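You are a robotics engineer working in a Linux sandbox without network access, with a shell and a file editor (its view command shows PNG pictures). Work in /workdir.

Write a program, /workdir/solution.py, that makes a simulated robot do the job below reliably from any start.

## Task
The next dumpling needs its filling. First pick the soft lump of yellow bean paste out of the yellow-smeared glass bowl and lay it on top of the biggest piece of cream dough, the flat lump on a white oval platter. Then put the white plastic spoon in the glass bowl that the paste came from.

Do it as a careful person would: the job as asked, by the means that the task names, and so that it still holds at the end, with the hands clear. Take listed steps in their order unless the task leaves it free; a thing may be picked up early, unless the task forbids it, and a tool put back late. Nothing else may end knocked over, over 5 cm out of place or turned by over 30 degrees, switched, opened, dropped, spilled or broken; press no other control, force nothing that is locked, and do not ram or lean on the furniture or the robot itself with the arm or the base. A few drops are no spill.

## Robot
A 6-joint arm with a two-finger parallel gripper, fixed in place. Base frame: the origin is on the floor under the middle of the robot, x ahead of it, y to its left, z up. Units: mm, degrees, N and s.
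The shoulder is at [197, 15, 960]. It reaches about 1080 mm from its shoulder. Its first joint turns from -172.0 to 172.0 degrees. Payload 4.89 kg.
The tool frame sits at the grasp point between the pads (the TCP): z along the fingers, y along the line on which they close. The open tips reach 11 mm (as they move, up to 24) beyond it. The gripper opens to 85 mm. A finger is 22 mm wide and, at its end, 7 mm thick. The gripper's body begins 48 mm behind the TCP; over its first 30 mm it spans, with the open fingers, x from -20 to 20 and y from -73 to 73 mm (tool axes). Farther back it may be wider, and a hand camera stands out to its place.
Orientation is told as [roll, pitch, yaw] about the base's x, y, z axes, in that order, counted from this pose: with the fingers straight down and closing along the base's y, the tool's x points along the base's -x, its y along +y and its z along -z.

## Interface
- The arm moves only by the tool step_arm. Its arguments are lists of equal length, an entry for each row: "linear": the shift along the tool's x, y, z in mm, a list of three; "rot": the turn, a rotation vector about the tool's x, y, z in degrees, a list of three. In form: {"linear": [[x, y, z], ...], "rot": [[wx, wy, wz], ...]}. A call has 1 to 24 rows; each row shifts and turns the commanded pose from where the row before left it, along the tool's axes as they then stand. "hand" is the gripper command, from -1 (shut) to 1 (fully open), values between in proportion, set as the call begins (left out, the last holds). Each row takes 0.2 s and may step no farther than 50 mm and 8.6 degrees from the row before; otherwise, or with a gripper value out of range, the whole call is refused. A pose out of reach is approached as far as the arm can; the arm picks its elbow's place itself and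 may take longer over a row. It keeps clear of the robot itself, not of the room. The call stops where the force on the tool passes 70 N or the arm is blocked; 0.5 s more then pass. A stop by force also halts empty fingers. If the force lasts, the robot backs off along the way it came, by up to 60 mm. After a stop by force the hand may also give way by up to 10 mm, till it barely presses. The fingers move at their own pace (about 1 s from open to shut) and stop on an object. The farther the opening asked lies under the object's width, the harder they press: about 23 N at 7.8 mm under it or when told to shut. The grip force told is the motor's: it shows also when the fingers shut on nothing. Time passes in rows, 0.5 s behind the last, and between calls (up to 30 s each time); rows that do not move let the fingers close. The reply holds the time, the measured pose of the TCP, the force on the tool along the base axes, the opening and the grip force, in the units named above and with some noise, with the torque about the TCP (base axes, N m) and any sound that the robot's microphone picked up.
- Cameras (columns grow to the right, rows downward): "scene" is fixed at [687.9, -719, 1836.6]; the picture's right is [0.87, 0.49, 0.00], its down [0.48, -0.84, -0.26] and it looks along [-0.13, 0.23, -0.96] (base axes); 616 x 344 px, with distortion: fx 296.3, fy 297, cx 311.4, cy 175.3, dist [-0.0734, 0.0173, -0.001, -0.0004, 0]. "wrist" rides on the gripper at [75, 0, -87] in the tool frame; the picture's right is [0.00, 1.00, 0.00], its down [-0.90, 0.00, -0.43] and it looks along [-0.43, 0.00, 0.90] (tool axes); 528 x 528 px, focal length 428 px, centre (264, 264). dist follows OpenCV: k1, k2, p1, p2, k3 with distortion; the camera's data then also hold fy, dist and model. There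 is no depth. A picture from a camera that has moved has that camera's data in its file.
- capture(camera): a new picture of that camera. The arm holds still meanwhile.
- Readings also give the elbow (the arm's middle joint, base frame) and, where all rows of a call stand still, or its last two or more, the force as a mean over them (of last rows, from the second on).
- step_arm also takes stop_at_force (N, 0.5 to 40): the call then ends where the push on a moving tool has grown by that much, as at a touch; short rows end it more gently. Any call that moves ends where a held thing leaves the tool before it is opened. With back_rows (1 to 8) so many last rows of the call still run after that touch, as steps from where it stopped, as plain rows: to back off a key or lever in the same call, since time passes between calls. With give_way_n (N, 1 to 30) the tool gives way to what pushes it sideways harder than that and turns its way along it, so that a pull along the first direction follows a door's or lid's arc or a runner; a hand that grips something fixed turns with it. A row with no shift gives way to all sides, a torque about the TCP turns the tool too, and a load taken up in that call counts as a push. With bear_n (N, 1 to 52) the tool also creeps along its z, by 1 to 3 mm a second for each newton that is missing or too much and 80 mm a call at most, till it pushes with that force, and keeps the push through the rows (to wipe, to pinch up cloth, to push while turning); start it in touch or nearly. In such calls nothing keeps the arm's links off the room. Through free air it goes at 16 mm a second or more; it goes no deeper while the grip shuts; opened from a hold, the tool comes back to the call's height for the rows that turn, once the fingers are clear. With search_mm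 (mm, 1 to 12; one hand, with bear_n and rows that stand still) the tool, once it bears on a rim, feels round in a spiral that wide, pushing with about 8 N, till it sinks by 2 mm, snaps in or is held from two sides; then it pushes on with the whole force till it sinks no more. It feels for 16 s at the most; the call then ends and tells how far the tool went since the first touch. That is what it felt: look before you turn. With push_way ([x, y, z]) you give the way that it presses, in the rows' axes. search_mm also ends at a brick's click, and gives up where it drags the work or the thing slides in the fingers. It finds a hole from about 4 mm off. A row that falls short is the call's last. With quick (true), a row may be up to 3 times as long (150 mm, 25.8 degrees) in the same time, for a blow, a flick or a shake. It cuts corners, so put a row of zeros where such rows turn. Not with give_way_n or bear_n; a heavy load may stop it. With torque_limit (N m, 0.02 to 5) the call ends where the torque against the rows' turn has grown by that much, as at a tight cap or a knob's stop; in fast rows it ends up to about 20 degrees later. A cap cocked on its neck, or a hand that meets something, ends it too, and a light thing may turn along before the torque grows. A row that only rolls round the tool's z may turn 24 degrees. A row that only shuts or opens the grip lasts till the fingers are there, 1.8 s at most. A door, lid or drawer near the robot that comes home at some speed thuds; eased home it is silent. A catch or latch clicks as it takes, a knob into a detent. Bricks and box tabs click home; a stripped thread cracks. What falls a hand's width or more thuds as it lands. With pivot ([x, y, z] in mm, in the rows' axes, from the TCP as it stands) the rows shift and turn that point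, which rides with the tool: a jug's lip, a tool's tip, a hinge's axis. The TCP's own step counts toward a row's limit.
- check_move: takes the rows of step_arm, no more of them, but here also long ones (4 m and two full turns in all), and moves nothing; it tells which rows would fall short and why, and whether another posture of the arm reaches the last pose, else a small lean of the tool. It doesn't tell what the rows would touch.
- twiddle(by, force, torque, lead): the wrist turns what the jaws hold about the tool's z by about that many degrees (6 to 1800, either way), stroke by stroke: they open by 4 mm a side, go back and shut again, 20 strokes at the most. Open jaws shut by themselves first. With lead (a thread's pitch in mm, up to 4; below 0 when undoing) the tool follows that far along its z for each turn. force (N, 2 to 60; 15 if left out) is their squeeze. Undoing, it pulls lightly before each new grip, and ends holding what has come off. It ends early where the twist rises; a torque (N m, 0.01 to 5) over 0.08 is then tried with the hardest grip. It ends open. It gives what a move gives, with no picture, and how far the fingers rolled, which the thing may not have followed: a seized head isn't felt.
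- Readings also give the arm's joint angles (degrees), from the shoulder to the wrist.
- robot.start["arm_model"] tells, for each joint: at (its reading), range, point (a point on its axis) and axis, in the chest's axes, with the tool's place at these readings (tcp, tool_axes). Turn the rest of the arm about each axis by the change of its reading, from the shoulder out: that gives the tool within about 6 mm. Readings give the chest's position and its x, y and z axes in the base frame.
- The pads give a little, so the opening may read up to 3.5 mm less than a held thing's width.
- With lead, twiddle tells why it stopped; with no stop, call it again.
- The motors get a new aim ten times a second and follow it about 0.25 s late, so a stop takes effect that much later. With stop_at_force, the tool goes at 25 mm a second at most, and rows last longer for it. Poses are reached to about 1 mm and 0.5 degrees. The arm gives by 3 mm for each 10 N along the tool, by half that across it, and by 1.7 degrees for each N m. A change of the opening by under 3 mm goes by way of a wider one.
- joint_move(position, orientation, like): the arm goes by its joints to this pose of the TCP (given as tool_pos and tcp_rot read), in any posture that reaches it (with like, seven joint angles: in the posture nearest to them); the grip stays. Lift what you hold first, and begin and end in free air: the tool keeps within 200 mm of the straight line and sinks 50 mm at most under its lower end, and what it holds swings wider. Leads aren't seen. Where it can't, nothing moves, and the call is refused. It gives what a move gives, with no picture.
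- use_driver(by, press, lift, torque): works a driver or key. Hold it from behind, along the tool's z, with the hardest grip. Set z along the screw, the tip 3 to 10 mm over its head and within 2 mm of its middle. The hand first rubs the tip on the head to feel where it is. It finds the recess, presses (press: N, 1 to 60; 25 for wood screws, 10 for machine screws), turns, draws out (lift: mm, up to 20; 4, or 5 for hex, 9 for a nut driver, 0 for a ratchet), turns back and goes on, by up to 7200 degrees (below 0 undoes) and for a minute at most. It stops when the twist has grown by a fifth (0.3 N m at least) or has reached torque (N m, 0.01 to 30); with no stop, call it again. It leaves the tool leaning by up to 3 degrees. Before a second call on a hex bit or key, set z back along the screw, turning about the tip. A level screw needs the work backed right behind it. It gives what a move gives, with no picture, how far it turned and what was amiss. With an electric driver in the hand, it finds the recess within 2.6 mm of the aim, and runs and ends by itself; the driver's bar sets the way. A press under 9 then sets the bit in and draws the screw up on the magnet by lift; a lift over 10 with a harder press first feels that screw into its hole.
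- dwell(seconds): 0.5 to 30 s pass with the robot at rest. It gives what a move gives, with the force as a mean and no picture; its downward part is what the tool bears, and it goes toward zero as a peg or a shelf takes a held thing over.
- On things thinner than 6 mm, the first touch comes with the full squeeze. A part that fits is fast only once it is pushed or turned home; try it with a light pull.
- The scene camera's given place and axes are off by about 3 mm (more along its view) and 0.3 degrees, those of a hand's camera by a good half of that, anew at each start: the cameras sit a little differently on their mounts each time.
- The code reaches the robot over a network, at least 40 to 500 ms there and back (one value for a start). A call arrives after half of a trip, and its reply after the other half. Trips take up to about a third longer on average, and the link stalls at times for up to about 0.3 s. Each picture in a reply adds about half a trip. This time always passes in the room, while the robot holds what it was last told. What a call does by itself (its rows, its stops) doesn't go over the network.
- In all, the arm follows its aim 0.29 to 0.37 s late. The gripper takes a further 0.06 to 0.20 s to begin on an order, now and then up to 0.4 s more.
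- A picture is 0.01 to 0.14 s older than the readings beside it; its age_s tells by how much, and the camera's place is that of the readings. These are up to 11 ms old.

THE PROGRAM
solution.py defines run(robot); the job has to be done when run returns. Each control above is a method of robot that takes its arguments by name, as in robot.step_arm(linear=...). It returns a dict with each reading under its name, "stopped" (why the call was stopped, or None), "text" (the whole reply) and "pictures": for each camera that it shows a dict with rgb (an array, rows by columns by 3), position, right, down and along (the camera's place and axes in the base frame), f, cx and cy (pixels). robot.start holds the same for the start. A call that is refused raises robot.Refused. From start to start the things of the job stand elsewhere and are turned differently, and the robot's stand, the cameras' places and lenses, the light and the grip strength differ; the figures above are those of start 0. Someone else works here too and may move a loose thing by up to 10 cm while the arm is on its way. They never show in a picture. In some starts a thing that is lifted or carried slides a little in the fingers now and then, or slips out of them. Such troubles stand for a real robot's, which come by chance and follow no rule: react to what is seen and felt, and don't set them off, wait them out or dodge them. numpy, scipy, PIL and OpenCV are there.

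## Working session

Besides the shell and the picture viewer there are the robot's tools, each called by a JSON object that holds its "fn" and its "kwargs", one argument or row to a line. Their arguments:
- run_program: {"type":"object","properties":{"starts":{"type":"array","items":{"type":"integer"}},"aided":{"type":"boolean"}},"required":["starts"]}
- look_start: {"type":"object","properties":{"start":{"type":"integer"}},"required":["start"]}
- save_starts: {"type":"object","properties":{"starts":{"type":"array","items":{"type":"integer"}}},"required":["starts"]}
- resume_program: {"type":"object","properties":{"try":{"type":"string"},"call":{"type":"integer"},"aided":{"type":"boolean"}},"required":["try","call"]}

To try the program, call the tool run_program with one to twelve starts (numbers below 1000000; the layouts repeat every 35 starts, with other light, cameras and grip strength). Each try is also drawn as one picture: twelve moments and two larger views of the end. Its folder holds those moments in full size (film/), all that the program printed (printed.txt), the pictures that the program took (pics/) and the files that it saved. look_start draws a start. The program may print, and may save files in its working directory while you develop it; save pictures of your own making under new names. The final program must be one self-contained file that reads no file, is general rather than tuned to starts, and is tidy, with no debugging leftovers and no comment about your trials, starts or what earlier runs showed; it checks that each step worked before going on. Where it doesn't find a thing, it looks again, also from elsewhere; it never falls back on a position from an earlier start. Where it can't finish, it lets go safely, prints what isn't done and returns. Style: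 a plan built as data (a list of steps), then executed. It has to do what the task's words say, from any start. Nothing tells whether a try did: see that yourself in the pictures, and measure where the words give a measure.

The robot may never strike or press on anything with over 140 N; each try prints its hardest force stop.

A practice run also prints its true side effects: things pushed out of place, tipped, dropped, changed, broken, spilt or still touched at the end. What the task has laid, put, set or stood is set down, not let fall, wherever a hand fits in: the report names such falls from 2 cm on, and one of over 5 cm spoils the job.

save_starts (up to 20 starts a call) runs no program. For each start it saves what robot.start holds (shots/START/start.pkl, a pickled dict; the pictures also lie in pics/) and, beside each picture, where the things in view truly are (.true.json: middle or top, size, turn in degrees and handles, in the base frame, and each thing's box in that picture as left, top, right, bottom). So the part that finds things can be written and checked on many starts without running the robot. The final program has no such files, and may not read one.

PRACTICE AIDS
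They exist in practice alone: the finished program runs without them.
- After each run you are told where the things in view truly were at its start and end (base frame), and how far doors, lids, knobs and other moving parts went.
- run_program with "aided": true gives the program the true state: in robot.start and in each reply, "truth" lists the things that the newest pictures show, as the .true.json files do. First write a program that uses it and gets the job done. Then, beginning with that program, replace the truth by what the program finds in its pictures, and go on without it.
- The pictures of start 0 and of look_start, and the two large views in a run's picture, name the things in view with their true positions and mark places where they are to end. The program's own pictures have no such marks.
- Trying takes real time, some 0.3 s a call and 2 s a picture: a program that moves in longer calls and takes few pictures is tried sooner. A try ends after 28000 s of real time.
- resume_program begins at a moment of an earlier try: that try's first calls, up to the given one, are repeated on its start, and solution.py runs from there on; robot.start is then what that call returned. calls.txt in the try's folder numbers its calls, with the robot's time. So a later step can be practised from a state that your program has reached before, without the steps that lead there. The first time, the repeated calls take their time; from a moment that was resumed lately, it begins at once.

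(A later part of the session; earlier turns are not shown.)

View /tmp/a.png

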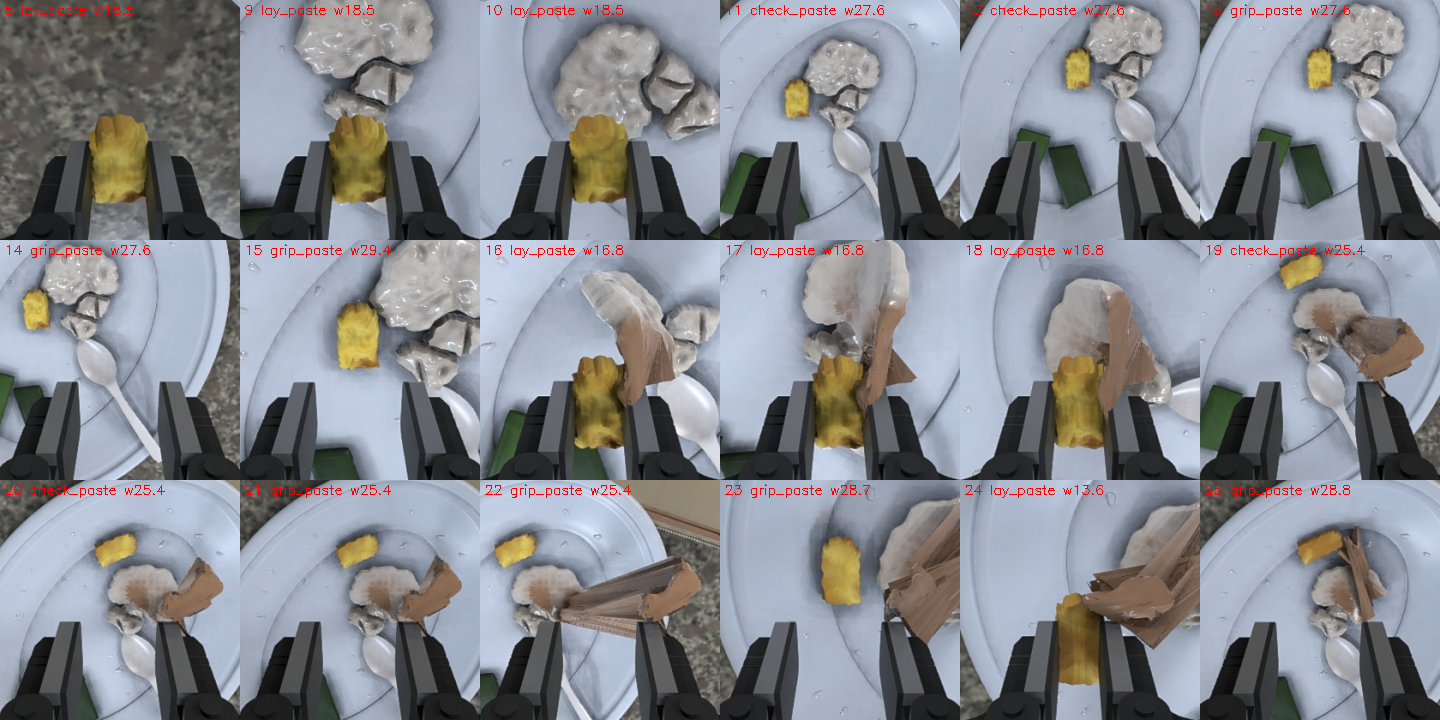

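```bash
cd /workdir; ls; ls dev; wc -l dev/p*.py; cat dev/build.sh; cat dev/p1_geometry.py
```

```text
__pycache__
dev
pics
runs
shots
solution.py
start0
tab.py
aided.py
base.py
build.sh
data.py
drop.py
ev_scene.py
ev_wrist.py
exp_head.py
final.py
final_v1.py
final_v2.py
geo.py
harness.py
mont.py
p1_geometry.py
p2_vision.py
p3_arm.py
p4_job.bak
p4_job.py
pasteonly.py
pics.py
quiet.py
show.py
spoondrop.py
stats.py
stick.py
watch.py
  193 dev/p1_geometry.py
  330 dev/p2_vision.py
  120 dev/p3_arm.py
  545 dev/p4_job.py
    1 dev/pasteonly.py
   10 dev/pics.py
 1199 total
#!/bin/bash
cd /workdir; cat dev/p1_geometry.py dev/p2_vision.py dev/p3_arm.py dev/p4_job.py > dev/final.py
if [ "$1" = final ]; then cp dev/final.py solution.py; else cat dev/final.py dev/harness.py "$@" > solution.py; fi
python3 -m py_compile solution.py && wc -l solution.py
"""Lay the bean paste on the big piece of dough, then put the spoon in the paste bowl.

The fixed camera gives rough places, the hand camera fine ones just before each
grip and release, and every last approach is guarded by touch. Units: mm, degrees.
"""
from collections import namedtuple
from itertools import product

import cv2
import numpy as np
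from scipy.spatial import cKDTree
from scipy.spatial.transform import Rotation

# Sizes of the things; heights count from the counter, whose own height is measured.
USUAL_COUNTER = 800.0
LUMP_MIDDLE, LUMP_SIDE = 5.5, 8.0
DOUGH_MIDDLE, DOUGH_TOP = 12.0, 17.0
PLATTER_HEIGHT, PLATTER_AREA = 36.0, 63000.0
BOWL_RADIUS, BOWL_HEIGHT = 84.5, 64.0
BOWL_INSIDE = np.array([(0, 4.5), (29, 4.5), (38, 7.5), (48, 12), (57, 18.5), (65, 29),
                        (71.5, 40.5), (82, 64)])                        # radius, height
SPOON_SIDE = np.array([(-64.5, 2), (-62, 5.5), (-58, 9.2), (-50, 13.4), (-40, 15), (-31, 13.7),
                       (-23, 9.7), (-17, 5.2), (-9, 4.1), (9, 4.1), (30, 4.9), (55, 5.6),
                       (64.5, 4.2)])                                    # along, half width
SPOON_KEEL = np.array([(-64.5, -3), (-52, -8), (-40, -10), (-25, -7), (0, -2), (64.5, -2)])

UP = np.array([0.0, 0.0, 1.0])
CAMERA_AT = np.array([75.0, 0.0, -87.0])
SIGHT = np.array([-0.34, 0.0, 0.94])    # from the hand camera, just past the fingers

Pose = namedtuple("Pose", "at heading tilt")
Patch = namedtuple("Patch", "at outline", defaults=[None])
Spoon = namedtuple("Spoon", "at heading tilt")


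class Setback(Exception):
    """A step did not work out; the plan goes on from the step named, if one is."""

    def __init__(self, reason, resume=None):
        super().__init__(reason)
        self.resume = resume


# ---------------------------------------------------------------- geometry

def wrap(angle):
    return (angle + 180.0) % 360.0 - 180.0


def direction(heading, rise=0.0):
    """Unit vectors for compass headings and angles of rise."""
    h, r = np.broadcast_arrays(np.radians(heading), np.radians(rise))
    return np.stack([np.cos(h) * np.cos(r), np.sin(h) * np.cos(r), np.sin(r)], -1)


def heading_of(vector):
    return np.degrees(np.arctan2(vector[1], vector[0]))


def apart(a, b):
    """Horizontal distance."""
    return float(np.hypot(a[0] - b[0], a[1] - b[1]))


def breadth(points, heading):
    """Extent of the points across this heading."""
    return np.ptp(points @ direction(heading + 90))


def long_axis(points):
    return min(range(0, 180, 3), key=lambda heading: breadth(points, heading))


def at_height(point, z):
    return np.array([point[0], point[1], z], float)


def axes_of(heading, tilt):
    """Tool axes as columns: fingers down, then swung by tilt toward the heading."""
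    return np.stack([-direction(heading, tilt), direction(heading + 90),
                     direction(heading, tilt - 90)], -1)


def to_world(pose, points):
    return pose.at + np.asarray(points, float) @ axes_of(pose.heading, pose.tilt).T


def to_tool(pose, points):
    return (points - pose.at) @ axes_of(pose.heading, pose.tilt)


def shifted(pose, by):
    return pose._replace(at=pose.at + by)


def backed(pose, distance):
    """The pose drawn back along the fingers."""
    return pose._replace(at=to_world(pose, [0, 0, -distance]))


def alike(a, b):
    """Whether two poses put the fingers in much the same place, whichever finger goes where."""
    _, closing, pointing = np.sum(axes_of(a.heading, a.tilt) * axes_of(b.heading, b.tilt), 0)
    return apart(a.at, b.at) < 30 and abs(closing) > 0.7 and pointing > np.cos(np.radians(12))


def tip_reach(opening):
    """How far the fingertips stand beyond the TCP; they swing on links."""
    return 0.945 * np.sqrt(57.15 ** 2 - (opening / 2 - 4.9) ** 2) - 29.6


def tips_height(pose, opening):
    return to_world(pose, [[x, 0, tip_reach(opening)] for x in (-11, 11)])[:, 2].min()


def finger_points(opening):
    """Points of the finger on the tool's +y side, with its linkage."""
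    inner, tip, knuckle = opening / 2, tip_reach(opening), 58 + 0.18 * opening
    back = np.array([(11, inner + 7.5, tip), (11, inner + 8, tip - 14), (13, inner + 14, tip - 32),
                     (19, inner + 24, tip - 46), (19, knuckle, -62), (19, knuckle, -74)])
    levels = np.concatenate([np.linspace(a, b, 4) for a, b in zip(back, back[1:])])
    return np.array([(side * x, across, z) for x, y, z in levels for side in (-1, 0, 1)
                     for across in np.linspace(inner, y, 3)])


def hand_points(opening):
    """Points of the whole hand in the tool frame: fingers, body, side box and camera."""
    finger = finger_points(opening)
    body = [39 * direction(a) + [0, 0, z] for a in range(0, 360, 15) for z in range(-150, -59, 10)]
    boxes = [list(product(*np.linspace(low, high, 5).T)) for low, high in
             (((-56, -21, -118), (-30, 21, -74)), ((60, -15, -116), (91, 15, -80)))]
    return np.concatenate([finger, finger * [1, -1, 1], body, *boxes])


def spoon_points(spoon, local):
    """Places (along, across, up) of the spoon in the base frame; poses may be arrays."""
    axes = np.stack([direction(spoon.heading, spoon.tilt), direction(spoon.heading + 90),
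                     direction(spoon.heading, spoon.tilt + 90)], -2)
    return np.asarray(spoon.at)[..., None, :] + np.asarray(local, float) @ axes


def spoon_outline(count):
    """Points round the spoon and their outward normals, in its own axes."""
    along, half = SPOON_SIDE.T
    side = np.stack([along, half, np.interp(along, [-40, -17], [-2, 0])], 1)
    loop = np.concatenate([side, side[::-1] * [1, -1, 1], side[:1]])
    steps = np.linalg.norm(np.diff(loop, axis=0), axis=1)
    run = np.concatenate([[0], np.cumsum(steps)])
    marks = (np.arange(count) * run[-1] / count - steps[-1] / 2) % run[-1]
    points = np.stack([np.interp(marks, run, column) for column in loop.T], 1)
    tangents = np.roll(points, -1, 0) - np.roll(points, 1, 0)
    normals = np.cross(UP, tangents)
    return points, normals / np.linalg.norm(normals, axis=1, keepdims=True)


def carried_spoon(pose, grip):
    """The spoon's pose, from the places of its middle and its handle in the tool frame."""
    middle, handle = to_world(pose, grip)
    axis = (handle - middle) / np.linalg.norm(handle - middle)
    return Spoon(middle, heading_of(axis), np.degrees(np.arcsin(axis[2])))


def resting_place(spoon):
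    """Where the middle of a spoon, so turned, lies in the bowl, counted from the bowl's foot."""
    along, up = SPOON_KEEL.T
    slides = np.arange(-20.0, 31.0)[:, None] * direction(spoon.heading)
    keel = spoon_points(spoon._replace(at=slides), np.stack([along, 0 * along, up], 1))
    lifts = np.max(np.interp(np.linalg.norm(keel[..., :2], axis=-1), *BOWL_INSIDE.T)
                   - keel[..., 2], axis=1)
    return slides[np.argmin(lifts)] + lifts.min() * UP


def bowl_wall(rim):
    """Points of the wall of the bowl that has the middle of its rim here."""
    radii = np.linspace(48, BOWL_INSIDE[-1, 0], 18)
    return np.concatenate([rim + (radius + 1.5) * direction(np.arange(0, 360, 2.0))
                           + (np.interp(radius, *BOWL_INSIDE.T) - BOWL_HEIGHT) * UP
                           for radius in radii])


def level_crossing(eye, sight, z):
    """Where a line of sight passes this height."""
    return eye + sight * (z - eye[2]) / sight[2]


def crossing(eyes, points):
    """Where two lines of sight meet, and by how much they miss each other."""
    rays = [(p - e) / np.linalg.norm(p - e) for e, p in zip(eyes, points)]
    s, t = np.linalg.lstsq(np.stack([rays[0], -rays[1]], 1), eyes[1] - eyes[0], rcond=None)[0]
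    a, b = eyes[0] + s * rays[0], eyes[1] + t * rays[1]
    return (a + b) / 2, float(np.linalg.norm(a - b))
```

```bash
cd /workdir; cat dev/p2_vision.py
```

```text
# ---------------------------------------------------------------- seeing

def blur(image, sigma):
    return cv2.GaussianBlur(image, (0, 0), sigma) if sigma > 0.3 else image


def disc(radius):
    size = 2 * max(1, round(radius)) + 1
    return cv2.getStructuringElement(cv2.MORPH_ELLIPSE, (size, size))


def opened(mask, radius):
    return cv2.morphologyEx(mask.astype(np.uint8), cv2.MORPH_OPEN, disc(radius))


def closed(mask, radius):
    return cv2.morphologyEx(mask.astype(np.uint8), cv2.MORPH_CLOSE, disc(radius))


def grown(mask, radius):
    return cv2.dilate(mask.astype(np.uint8), disc(radius)) > 0


def outlines(mask):
    return cv2.findContours(mask.astype(np.uint8), cv2.RETR_EXTERNAL, cv2.CHAIN_APPROX_NONE)[0]


def filled(shape, contour):
    return cv2.drawContours(np.zeros(shape, np.uint8), [contour], 0, 1, -1) > 0


def stone_colour(rgb):
    """Mean colour of the speckled counter, against which all colours are judged."""
    rgb = rgb.astype(np.float32) + 4
    grey, smooth = np.log(rgb[..., 1]), blur(rgb, 3)
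    speckle = cv2.medianBlur(np.abs(blur(grey, 0.7) - blur(grey, 3)), 5)
    speckle = cv2.erode(blur(speckle, 2), disc(4))
    plain = (smooth.min(2) > 0.65 * smooth.max(2)) & (smooth[..., 1] > 0.6 * np.median(rgb))
    stone = smooth[plain & (speckle >= np.percentile(speckle[plain], 75))]
    return np.median(stone / stone[:, 1:2], 0)


def channels(rgb):
    """Log brightness, and red and blue relative to green."""
    logs = np.log(np.maximum(rgb, 1))
    return logs[..., 1], logs[..., 0] - logs[..., 1], logs[..., 2] - logs[..., 1]


class View:
    """One picture with its camera, balanced so that the counter is grey."""

    def __init__(self, picture, stone, correction=0.0):
        self.picture = picture
        self.eye = np.array(picture["position"], float) + correction
        self.axes = np.array([picture[k] for k in ("right", "down", "along")], float).T
        raw = picture["rgb"]
        rgb = (raw.astype(np.float32) + 4) / stone.astype(np.float32)
        burnt_yellow = (raw[..., 0] > 245) & (raw[..., 2] < 180)
        rgb[..., 0] = np.maximum(rgb[..., 0], 1.1 * rgb[..., 1] * burnt_yellow)
        self.rgb = rgb
        self.clear = np.ones(raw.shape[:2], np.float32)

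    def project(self, points):
        local = (np.asarray(points, float) - self.eye) @ self.axes
        depth = np.maximum(local[..., 2], 1.0)
        x, y = (np.clip(local[..., k] / depth, -1.6, 1.6) for k in (0, 1))
        k1, k2, p1, p2, k3 = self.picture.get("dist", np.zeros(5))
        r2 = x * x + y * y
        gain = 1 + r2 * (k1 + r2 * (k2 + r2 * k3))
        x, y = (x * gain + 2 * p1 * x * y + p2 * (r2 + 2 * x * x),
                y * gain + 2 * p2 * x * y + p1 * (r2 + 2 * y * y))
        f = self.picture["f"]
        return np.stack([f * x + self.picture["cx"] - 0.5,
                         self.picture.get("fy", f) * y + self.picture["cy"] - 0.5],
                        -1).astype(np.float32)

    def hide(self, points, margin=3):
        """Leave out the part of the picture that these points cover."""
        hull = cv2.convexHull(np.round(self.project(points)).astype(np.int32))
        self.clear[grown(filled(self.clear.shape, hull), margin)] = 0

    def pixel_size(self, point):
        return np.linalg.norm(point - self.eye) / self.picture["f"]

    def sample(self, points, image):
        """Values of the image at a table of points, and which of them are in sight."""
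        where = self.project(points)
        return (cv2.remap(image, where, None, cv2.INTER_LINEAR, borderMode=cv2.BORDER_REPLICATE),
                cv2.remap(self.clear, where, None, cv2.INTER_LINEAR) > 0.99)


class Chart:
    """A square of a level plane, as the view shows it, seen from straight above."""

    def __init__(self, view, centre, half, cell):
        self.cell = cell
        self.corner = np.array(centre, float) - [half, half, 0]
        count = int(2 * half / cell) + 1
        points = self.place(np.stack(np.meshgrid(np.arange(count), np.arange(count)), -1))
        image = blur(view.rgb, 0.4 * cell / view.pixel_size(np.array(centre, float)))
        self.rgb, self.seen = view.sample(points, image)

    def place(self, cells):
        cells = np.asarray(cells, float)
        return self.corner + np.insert(cells * self.cell, 2, 0, axis=-1)

    def colours(self, smoothing=0.0):
        return channels(blur(self.rgb, smoothing / self.cell))


def cell_for(view, point, finest):
    return float(np.clip(0.5 * view.pixel_size(point), finest, 2.0))


def paste_coloured(red, blue):
    """Deep yellow, or browned by a pinch."""
    return ((blue < -0.42) | ((red > 0.18) & (blue < -0.1))) & (red < 0.6)


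def shows_paste(view, point):
    _, red, blue = Chart(view, point, 4, 0.5).colours(0.7)
    return np.mean(paste_coloured(red, blue)) > 0.5


def find_lump(view, near, radius):
    """The compact lump of paste; the smear in the bowl is paler and ragged."""
    chart = Chart(view, near, radius + 25, cell_for(view, near, 0.5))
    _, red, blue = chart.colours(0.7)
    coloured = chart.seen & paste_coloured(red, blue)
    least_richness = 0.81 - 0.055 * chart.cell      # from afar the colour is washed out
    best, best_rank = None, 0.0
    for least_red in (-0.03, 0.035, 0.07):
        yellow = closed(coloured & (red > least_red), 2 / chart.cell)
        for contour in outlines(opened(yellow, 2.5 / chart.cell)):
            area = (cv2.contourArea(contour) + len(contour) / 2) * chart.cell ** 2
            if not 160 < area < 1100:
                continue
            short, long = sorted(np.add(cv2.minAreaRect(contour)[1], 1) * chart.cell)
            inside = filled(yellow.shape, contour)
            depth, warmth = -np.percentile(blue[inside], 25), np.median(red[inside])
            at = chart.place(np.argwhere(inside).mean(0)[::-1])
            if (long > 55 or area < 0.6 * short * long or depth < 0.48
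                    or depth + 3 * warmth < least_richness or apart(at, near) > radius):
                continue
            around = grown(inside, 10 / chart.cell) & ~inside
            alone = 1 - np.mean(blue[around] < -0.35)
            rank = (min(depth, 0.75) + 4 * min(warmth, 0.11) + 0.5 * alone
                    + 0.3 * min(area / 500, 1) - 0.2 * apart(at, near) / radius)
            if rank > best_rank + 0.03:
                best, best_rank = Patch(at, chart.place(contour[:, 0])), rank
    return best


def find_clutter(view, near):
    """Square millimetres round the lump that are taken up by something other than the ground."""
    chart = Chart(view, near, 50, 1.0)
    _, red, blue = chart.colours(1.5)
    warmth = red - blue
    other = (np.abs(warmth - np.median(warmth)) > 0.12) | (np.abs(red - np.median(red)) > 0.2)
    other &= chart.seen & ~grown(blue < -0.3, 4)
    return chart.place(np.argwhere(opened(other, 2))[:, ::-1])


def find_rims(view, near, radius):
    """Middles of the bowls' rims, each with the share of yellow inside; near is at rim height."""
    chart = Chart(view, near, radius + BOWL_RADIUS + 10, cell_for(view, near, 1.5))
    light = chart.colours(1.3)[0]
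    _, red, blue = chart.colours(2.0)
    seen = ~grown(~chart.seen, 3)
    slope = np.stack(np.gradient(light, chart.cell)[::-1])
    slope *= seen / (np.hypot(*slope) + 0.015)
    span = int(BOWL_RADIUS / chart.cell) + 3
    offsets = np.stack(np.meshgrid(*[np.arange(-span, span + 1) * chart.cell] * 2))
    distance = np.maximum(np.hypot(*offsets), 1e-6)
    ring = np.clip(1 - np.abs(distance - BOWL_RADIUS - 0.7) / (1.5 * chart.cell), 0, 1)
    ring, inside = ring / ring.sum(), (distance < BOWL_RADIUS) / np.sum(distance < BOWL_RADIUS)

    def gather(image, kernel):
        return cv2.filter2D(image.astype(np.float32), -1, kernel, borderType=cv2.BORDER_CONSTANT)

    votes = -sum(gather(s, ring * o / distance) for s, o in zip(slope, offsets))
    score = votes / np.sqrt(np.maximum(gather(seen, ring), 0.45))
    yellow = gather(seen * (blue < -0.2) * (red > -0.05) * (red < 0.12), inside)
    convincing = 0.2 if radius < 200 else 0.39      # a wide search meets more chance rings
    rims = []
    while score.max() > convincing:
        cell = cv2.minMaxLoc(score)[3]
        rims.append((chart.place(cell), yellow[cell[::-1]]))
        cv2.circle(score, cell, int(1.7 * BOWL_RADIUS / chart.cell), 0, -1)
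    return [rim for rim in rims if apart(rim[0], near) <= radius]


def find_bowl(view, near, radius):
    """The glass bowl that is smeared with more yellow than the lump alone would show."""
    at, yellow = max(find_rims(view, near, radius), key=lambda rim: rim[1], default=(None, 0))
    return Patch(at) if yellow > 0.034 else None


def white_patches(chart):
    """Convex outlines of the large bluish-white surfaces, each with its own mask."""
    light, red, blue = chart.colours(1.5)
    white = chart.seen & (red - blue < -0.17) & (red - blue > -0.42) & (red > -0.17)
    if not white.any():
        return []
    white &= light > np.percentile(light[white], 70) - 0.45
    white = closed(opened(white, 3 / chart.cell), 3 / chart.cell)
    return [(cv2.convexHull(c), filled(white.shape, c) & (white > 0)) for c in outlines(white)
            if cv2.contourArea(c) * chart.cell ** 2 > 4000]


def dough_within(chart, hull, white):
    """Inner radius and core of the widest cream patch on this platter, paste included."""
    light, red, blue = (c - np.median(c[white]) for c in chart.colours(0.8))
    inside = ~grown(~filled(white.shape, hull), 4 / chart.cell)
    paste = grown((red - blue > 0.6) & (red > 0.08), 4.5 / chart.cell)
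    cream = ((red - blue > 0.075) & (red > 0.02) & (light > -0.55)) | paste
    cream &= inside & chart.seen
    for gap in cv2.findContours(cream.astype(np.uint8), cv2.RETR_LIST, cv2.CHAIN_APPROX_NONE)[0]:
        if cv2.contourArea(gap) * chart.cell ** 2 < 120:
            cream |= filled(cream.shape, gap)
    depth = cv2.distanceTransform(cream.astype(np.uint8), cv2.DIST_L2, 5) * chart.cell
    if not 16 < depth.max() < 33:
        return None
    labels = cv2.connectedComponents((depth > 0.75 * depth.max()).astype(np.uint8))[1]
    core = chart.place(np.argwhere(labels == labels.flat[np.argmax(depth)])[:, ::-1])
    return depth.max(), Patch(core.mean(0), core)


def find_dough(view, near, radius):
    """Middle of the biggest piece of dough on a white platter."""
    chart = Chart(view, near, radius + 110, cell_for(view, near, 0.8))
    found = [dough_within(chart, *patch) for patch in white_patches(chart)]
    found = [f for f in found if f and apart(f[1].at, near) <= radius]
    return max(found, key=lambda f: f[0])[1] if found else None


def find_platter_rim(view, near):
    """Points round the rim of the platter at this place; none unless all of it is in sight."""
    chart = Chart(view, near, 330, 2.0)
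    for hull, _ in white_patches(chart):
        whole = 0.75 < cv2.contourArea(hull) * chart.cell ** 2 / PLATTER_AREA < 1.25
        if whole and cv2.pointPolygonTest(hull, [330 / chart.cell] * 2, False) > 0:
            return chart.place(outlines(filled(chart.seen.shape, hull))[0][:, 0])
    return np.empty((0, 3))


def spoon_edge(inner, outer):
    """How much a step of colour looks like the spoon's edge: it is whiter than the counter
    and the glass, and warmer than the platter."""
    (light_a, red_a, blue_a), (light_b, red_b, blue_b) = inner, outer
    whiter = (light_a + blue_a - light_b - blue_b) / 0.16
    warmer = (red_a - blue_a - red_b + blue_b) / 0.08
    tint = np.exp(-((red_a - blue_a + 0.145) / 0.11) ** 4)
    return np.tanh(np.maximum(whiter, np.minimum(warmer, 4 + 2 * whiter))) * tint


def fit_spoon(views, start, spread):
    """Fit the spoon's outline to the views; spread is that of x, y, z, heading and tilt."""
    points, normals = spoon_outline(80)
    random = np.random.default_rng(0)
    first, spread = np.array([*start.at, start.heading, start.tilt]), np.array(spread, float)
    mean, scatter = first, np.diag(spread ** 2)
    for width in (3.0, 2.0, 1.2):
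        gaps = [max(width, view.pixel_size(start.at)) for view in views]
        images = [blur(v.rgb, 0.45 * g / v.pixel_size(start.at)) for v, g in zip(views, gaps)]
        for _ in range(6):
            tries = random.multivariate_normal(mean, scatter, 300)
            poses = Spoon(tries[:, :3], tries[:, 3], tries[:, 4])
            scores = []
            for view, image, gap in zip(views, images, gaps):
                inner, seen_in = view.sample(spoon_points(poses, points - gap * normals), image)
                outer, seen_out = view.sample(spoon_points(poses, points + gap * normals), image)
                seen = seen_in & seen_out
                edge = spoon_edge(channels(inner), channels(outer))
                scores.append((edge * seen).sum(1) / np.maximum(seen.sum(1), 0.6 * len(points)))
            rank = np.mean(scores, 0) - 0.002 * (((tries - first) / spread) ** 2).sum(1)
            best = np.argsort(-rank)[:30]
            mean = tries[best].mean(0)
            scatter = 1.3 * np.cov(tries[best].T) + np.diag((0.02 * spread) ** 2)
    return Spoon(mean[:3], wrap(mean[3]), mean[4]), float(np.min(scores, 0)[best[0]])


def find_spoon(view, near, radius):
    """Slide the spoon's outline over the view in all directions and refine the best match."""
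    pad = 60
    chart = Chart(view, near, radius + 75, 1.6)
    colours = np.stack(chart.colours(1.3))
    edges = []
    for heading in range(0, 360, 15):
        step = np.round(direction(heading)[:2] * 2.2).astype(int)
        inner, outer = (np.roll(colours, tuple(s * step), (2, 1)) for s in (1, -1))
        edge = np.where(chart.seen, spoon_edge(inner, outer), 0.3).astype(np.float32)
        edges.append(np.pad(edge, pad))
    points, normals = spoon_outline(40)
    size, matches = len(chart.seen), []
    for heading, tilt in product(range(0, 360, 4), (0.0, 14.0)):
        outline = spoon_points(Spoon(near, heading, tilt), points) - view.eye
        cells = (view.eye + outline * (near[2] - view.eye[2]) / outline[:, 2:] - near) / chart.cell
        cells = np.clip(np.round(cells).astype(int), -pad, pad) + pad
        ways = np.round((heading_of(normals.T) + heading) / 15).astype(int) % len(edges)
        total = sum(edges[w][y:y + size, x:x + size] for (x, y, _), w in zip(cells, ways))
        _, peak, _, cell = cv2.minMaxLoc(total)
        matches.append((peak, Spoon(chart.place(cell), heading, tilt)))
    rough = max(matches, key=lambda match: match[0])[1]
    spoon, score = fit_spoon([view], rough, (4, 4, 8, 3, 6))
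    return spoon if score > 0.55 and apart(spoon.at, near) <= radius else None


def counter_height(views, near):
    """The level at which the counter's speckles coincide in two views."""
    def likeness(z, cell):
        charts = [Chart(view, at_height(near, z), 110, cell) for view in views]
        both = charts[0].seen & charts[1].seen
        a, b = ((c.colours()[0] - c.colours(4 * cell)[0]).clip(-0.2, 0.2)[both] for c in charts)
        return float(a @ b / (np.linalg.norm(a) * np.linalg.norm(b) + 1e-9))

    rough = max(near[2] + np.arange(-80.0, 81, 8), key=lambda z: likeness(z, 2.5))
    fine = max(rough + np.arange(-6, 6.1, 0.5), key=lambda z: likeness(z, 1.0))
    if likeness(fine, 1.0) < 0.25:
        raise Setback("the counter's height cannot be made out")
    return fine


Thing = namedtuple("Thing", "name find height range")      # range: how far off it is sought
PASTE = Thing("bean paste", find_lump, LUMP_MIDDLE, 750)
DOUGH = Thing("big piece of dough", find_dough, DOUGH_MIDDLE, 750)
BOWL = Thing("paste bowl", find_bowl, BOWL_HEIGHT, 750)
SPOON = Thing("spoon", find_spoon, 20.0, 260)
```

```bash
cd /workdir; cat dev/p3_arm.py
```

```text
# ---------------------------------------------------------------- moving

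class Arm:
    """The arm and its gripper, commanded in the base frame."""

    def __init__(self, robot):
        self.robot = robot
        model = robot.start["arm_model"]
        joints, axes = np.array(model["point"]), np.array(model["axis"])
        in_plane = joints - np.outer(joints @ axes[1], axes[1])
        self.base = np.array(robot.start["chest position"]) + joints[0]
        self.span = np.linalg.norm(in_plane[[3, 4]] - in_plane[[1, 3]], axis=1).sum()
        self.offset = (joints[5] - joints[0]) @ axes[1]
        self.wrist_link = abs((joints[6] - joints[5]) @ axes[5])
        self.hand_length = abs((model["tcp"] - joints[5]) @ axes[6])
        self.reading = robot.start
        self.take_bearings()

    @property
    def pose(self):
        _, pitch, yaw = self.reading["tcp_rot"]
        return Pose(np.array(self.reading["tool_pos"], float), yaw, -pitch)

    @property
    def opening(self):
        return self.reading["grip_width"]

    def take_bearings(self):
        """After a stop the rows count from where the tool is, not from where it was sent."""
        turn = Rotation.from_euler("xyz", self.reading["tcp_rot"], degrees=True)
        self.aim, self.aim_axes = self.pose, turn.as_matrix() @ axes_of(0, 0)

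    def outward(self, point):
        return heading_of(point - self.base)

    def posture(self, pose):
        """The arm's length to spare at this pose, and the cosine of the last joint's turn."""
        x, _, z = axes_of(pose.heading, pose.tilt).T
        wrist = pose.at - self.hand_length * z - self.base
        radius = np.hypot(*wrist[:2])
        if radius < 2 * self.offset:
            return 0.0, -1.0
        across = direction(heading_of(wrist) + np.degrees(np.arccos(self.offset / radius)))
        link = np.cross(across, z) / np.linalg.norm(np.cross(across, z))
        stretch = np.linalg.norm(wrist + self.wrist_link * link - self.offset * across)
        return self.span - 12 - stretch, link @ x

    def reaches(self, pose):
        """Whether the elbow and the last joint stay short of their limits."""
        spare, cosine = self.posture(pose)
        return spare > 0 and cosine > np.cos(np.radians(150))

    def drawn_in(self, pose):
        """The pose, moved toward the base by as much as the arm is too short for it."""
        return shifted(pose, min(self.posture(pose)[0], 0) * direction(self.outward(pose.at)))

    def line_to(self, goal, step):
        """Poses along the straight way, turning so that the wrist does not wind up."""
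        ends = [[*p.at, self.outward(p.at) + wrap(p.heading - self.outward(p.at)), p.tilt]
                for p in (self.aim, goal)]
        change = np.subtract(*ends)
        count = int(max(np.linalg.norm(change[:3]) / step, np.linalg.norm(change[3:]) / 7)) + 1
        return [Pose(row[:3], *row[3:]) for row in np.linspace(*ends, count + 1)[1:]]

    def send(self, goal, step, **options):
        """Go straight to the goal; returns why the arm stopped short, if it did."""
        poses = self.line_to(goal, step) + [goal, goal]
        for first in range(0, len(poses), 24):
            linear, rot = [], []
            for pose in poses[first:first + 24]:
                axes = axes_of(pose.heading, pose.tilt)
                turn = Rotation.from_matrix(self.aim_axes.T @ axes)
                linear.append(((pose.at - self.aim.at) @ self.aim_axes).tolist())
                rot.append(turn.as_rotvec(degrees=True).tolist())
                self.aim, self.aim_axes = pose, axes
            try:
                self.reading = self.robot.step_arm(linear=linear, rot=rot, **options)
            except self.robot.Refused as refusal:
                self.take_bearings()
                raise Setback(f"a move was refused ({refusal})") from refusal
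            if self.reading["stopped"]:
                self.take_bearings()
                return self.reading["stopped"]
        miss = np.linalg.norm(self.pose.at - goal.at)
        if miss > 4:
            self.take_bearings()
        if miss > 10:
            raise Setback("the arm fell short of its aim")
        return None

    def move(self, goal, step=35.0, **options):
        """A move on which nothing is to be met."""
        stopped = self.send(goal, step, **options)
        if stopped:
            raise Setback(f"the arm was stopped ({stopped})")

    def travel(self, goal, step):
        """A move through free air, which starts toward the base if its way is out of reach."""
        if not all(map(self.reaches, self.line_to(goal, step))):
            self.move(shifted(self.aim, -50 * direction(self.outward(self.aim.at))), step)
        self.move(goal, step)

    def feel(self, goal, force, step=3.0):
        """Go on gently until a touch; returns whether there was one."""
        return bool(self.send(goal, step, stop_at_force=force))

    def set_opening(self, opening):
        self.reading = self.robot.step_arm(linear=[[0, 0, 0]], rot=[[0, 0, 0]],
                                           hand=float(np.clip(opening / 42.5 - 1, -1, 1)))

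    def close_softly(self, width, opening):
        """Close on something soft by shallow strokes; a deep one would bring a hard squeeze."""
        first, *further = np.arange(opening, max(width - 1.5, opening + 0.1), 1.8)[::-1]
        self.set_opening(first)
        for stroke in further:
            if self.opening > stroke + 0.7:
                self.set_opening(stroke + 11)
                self.set_opening(stroke)
```

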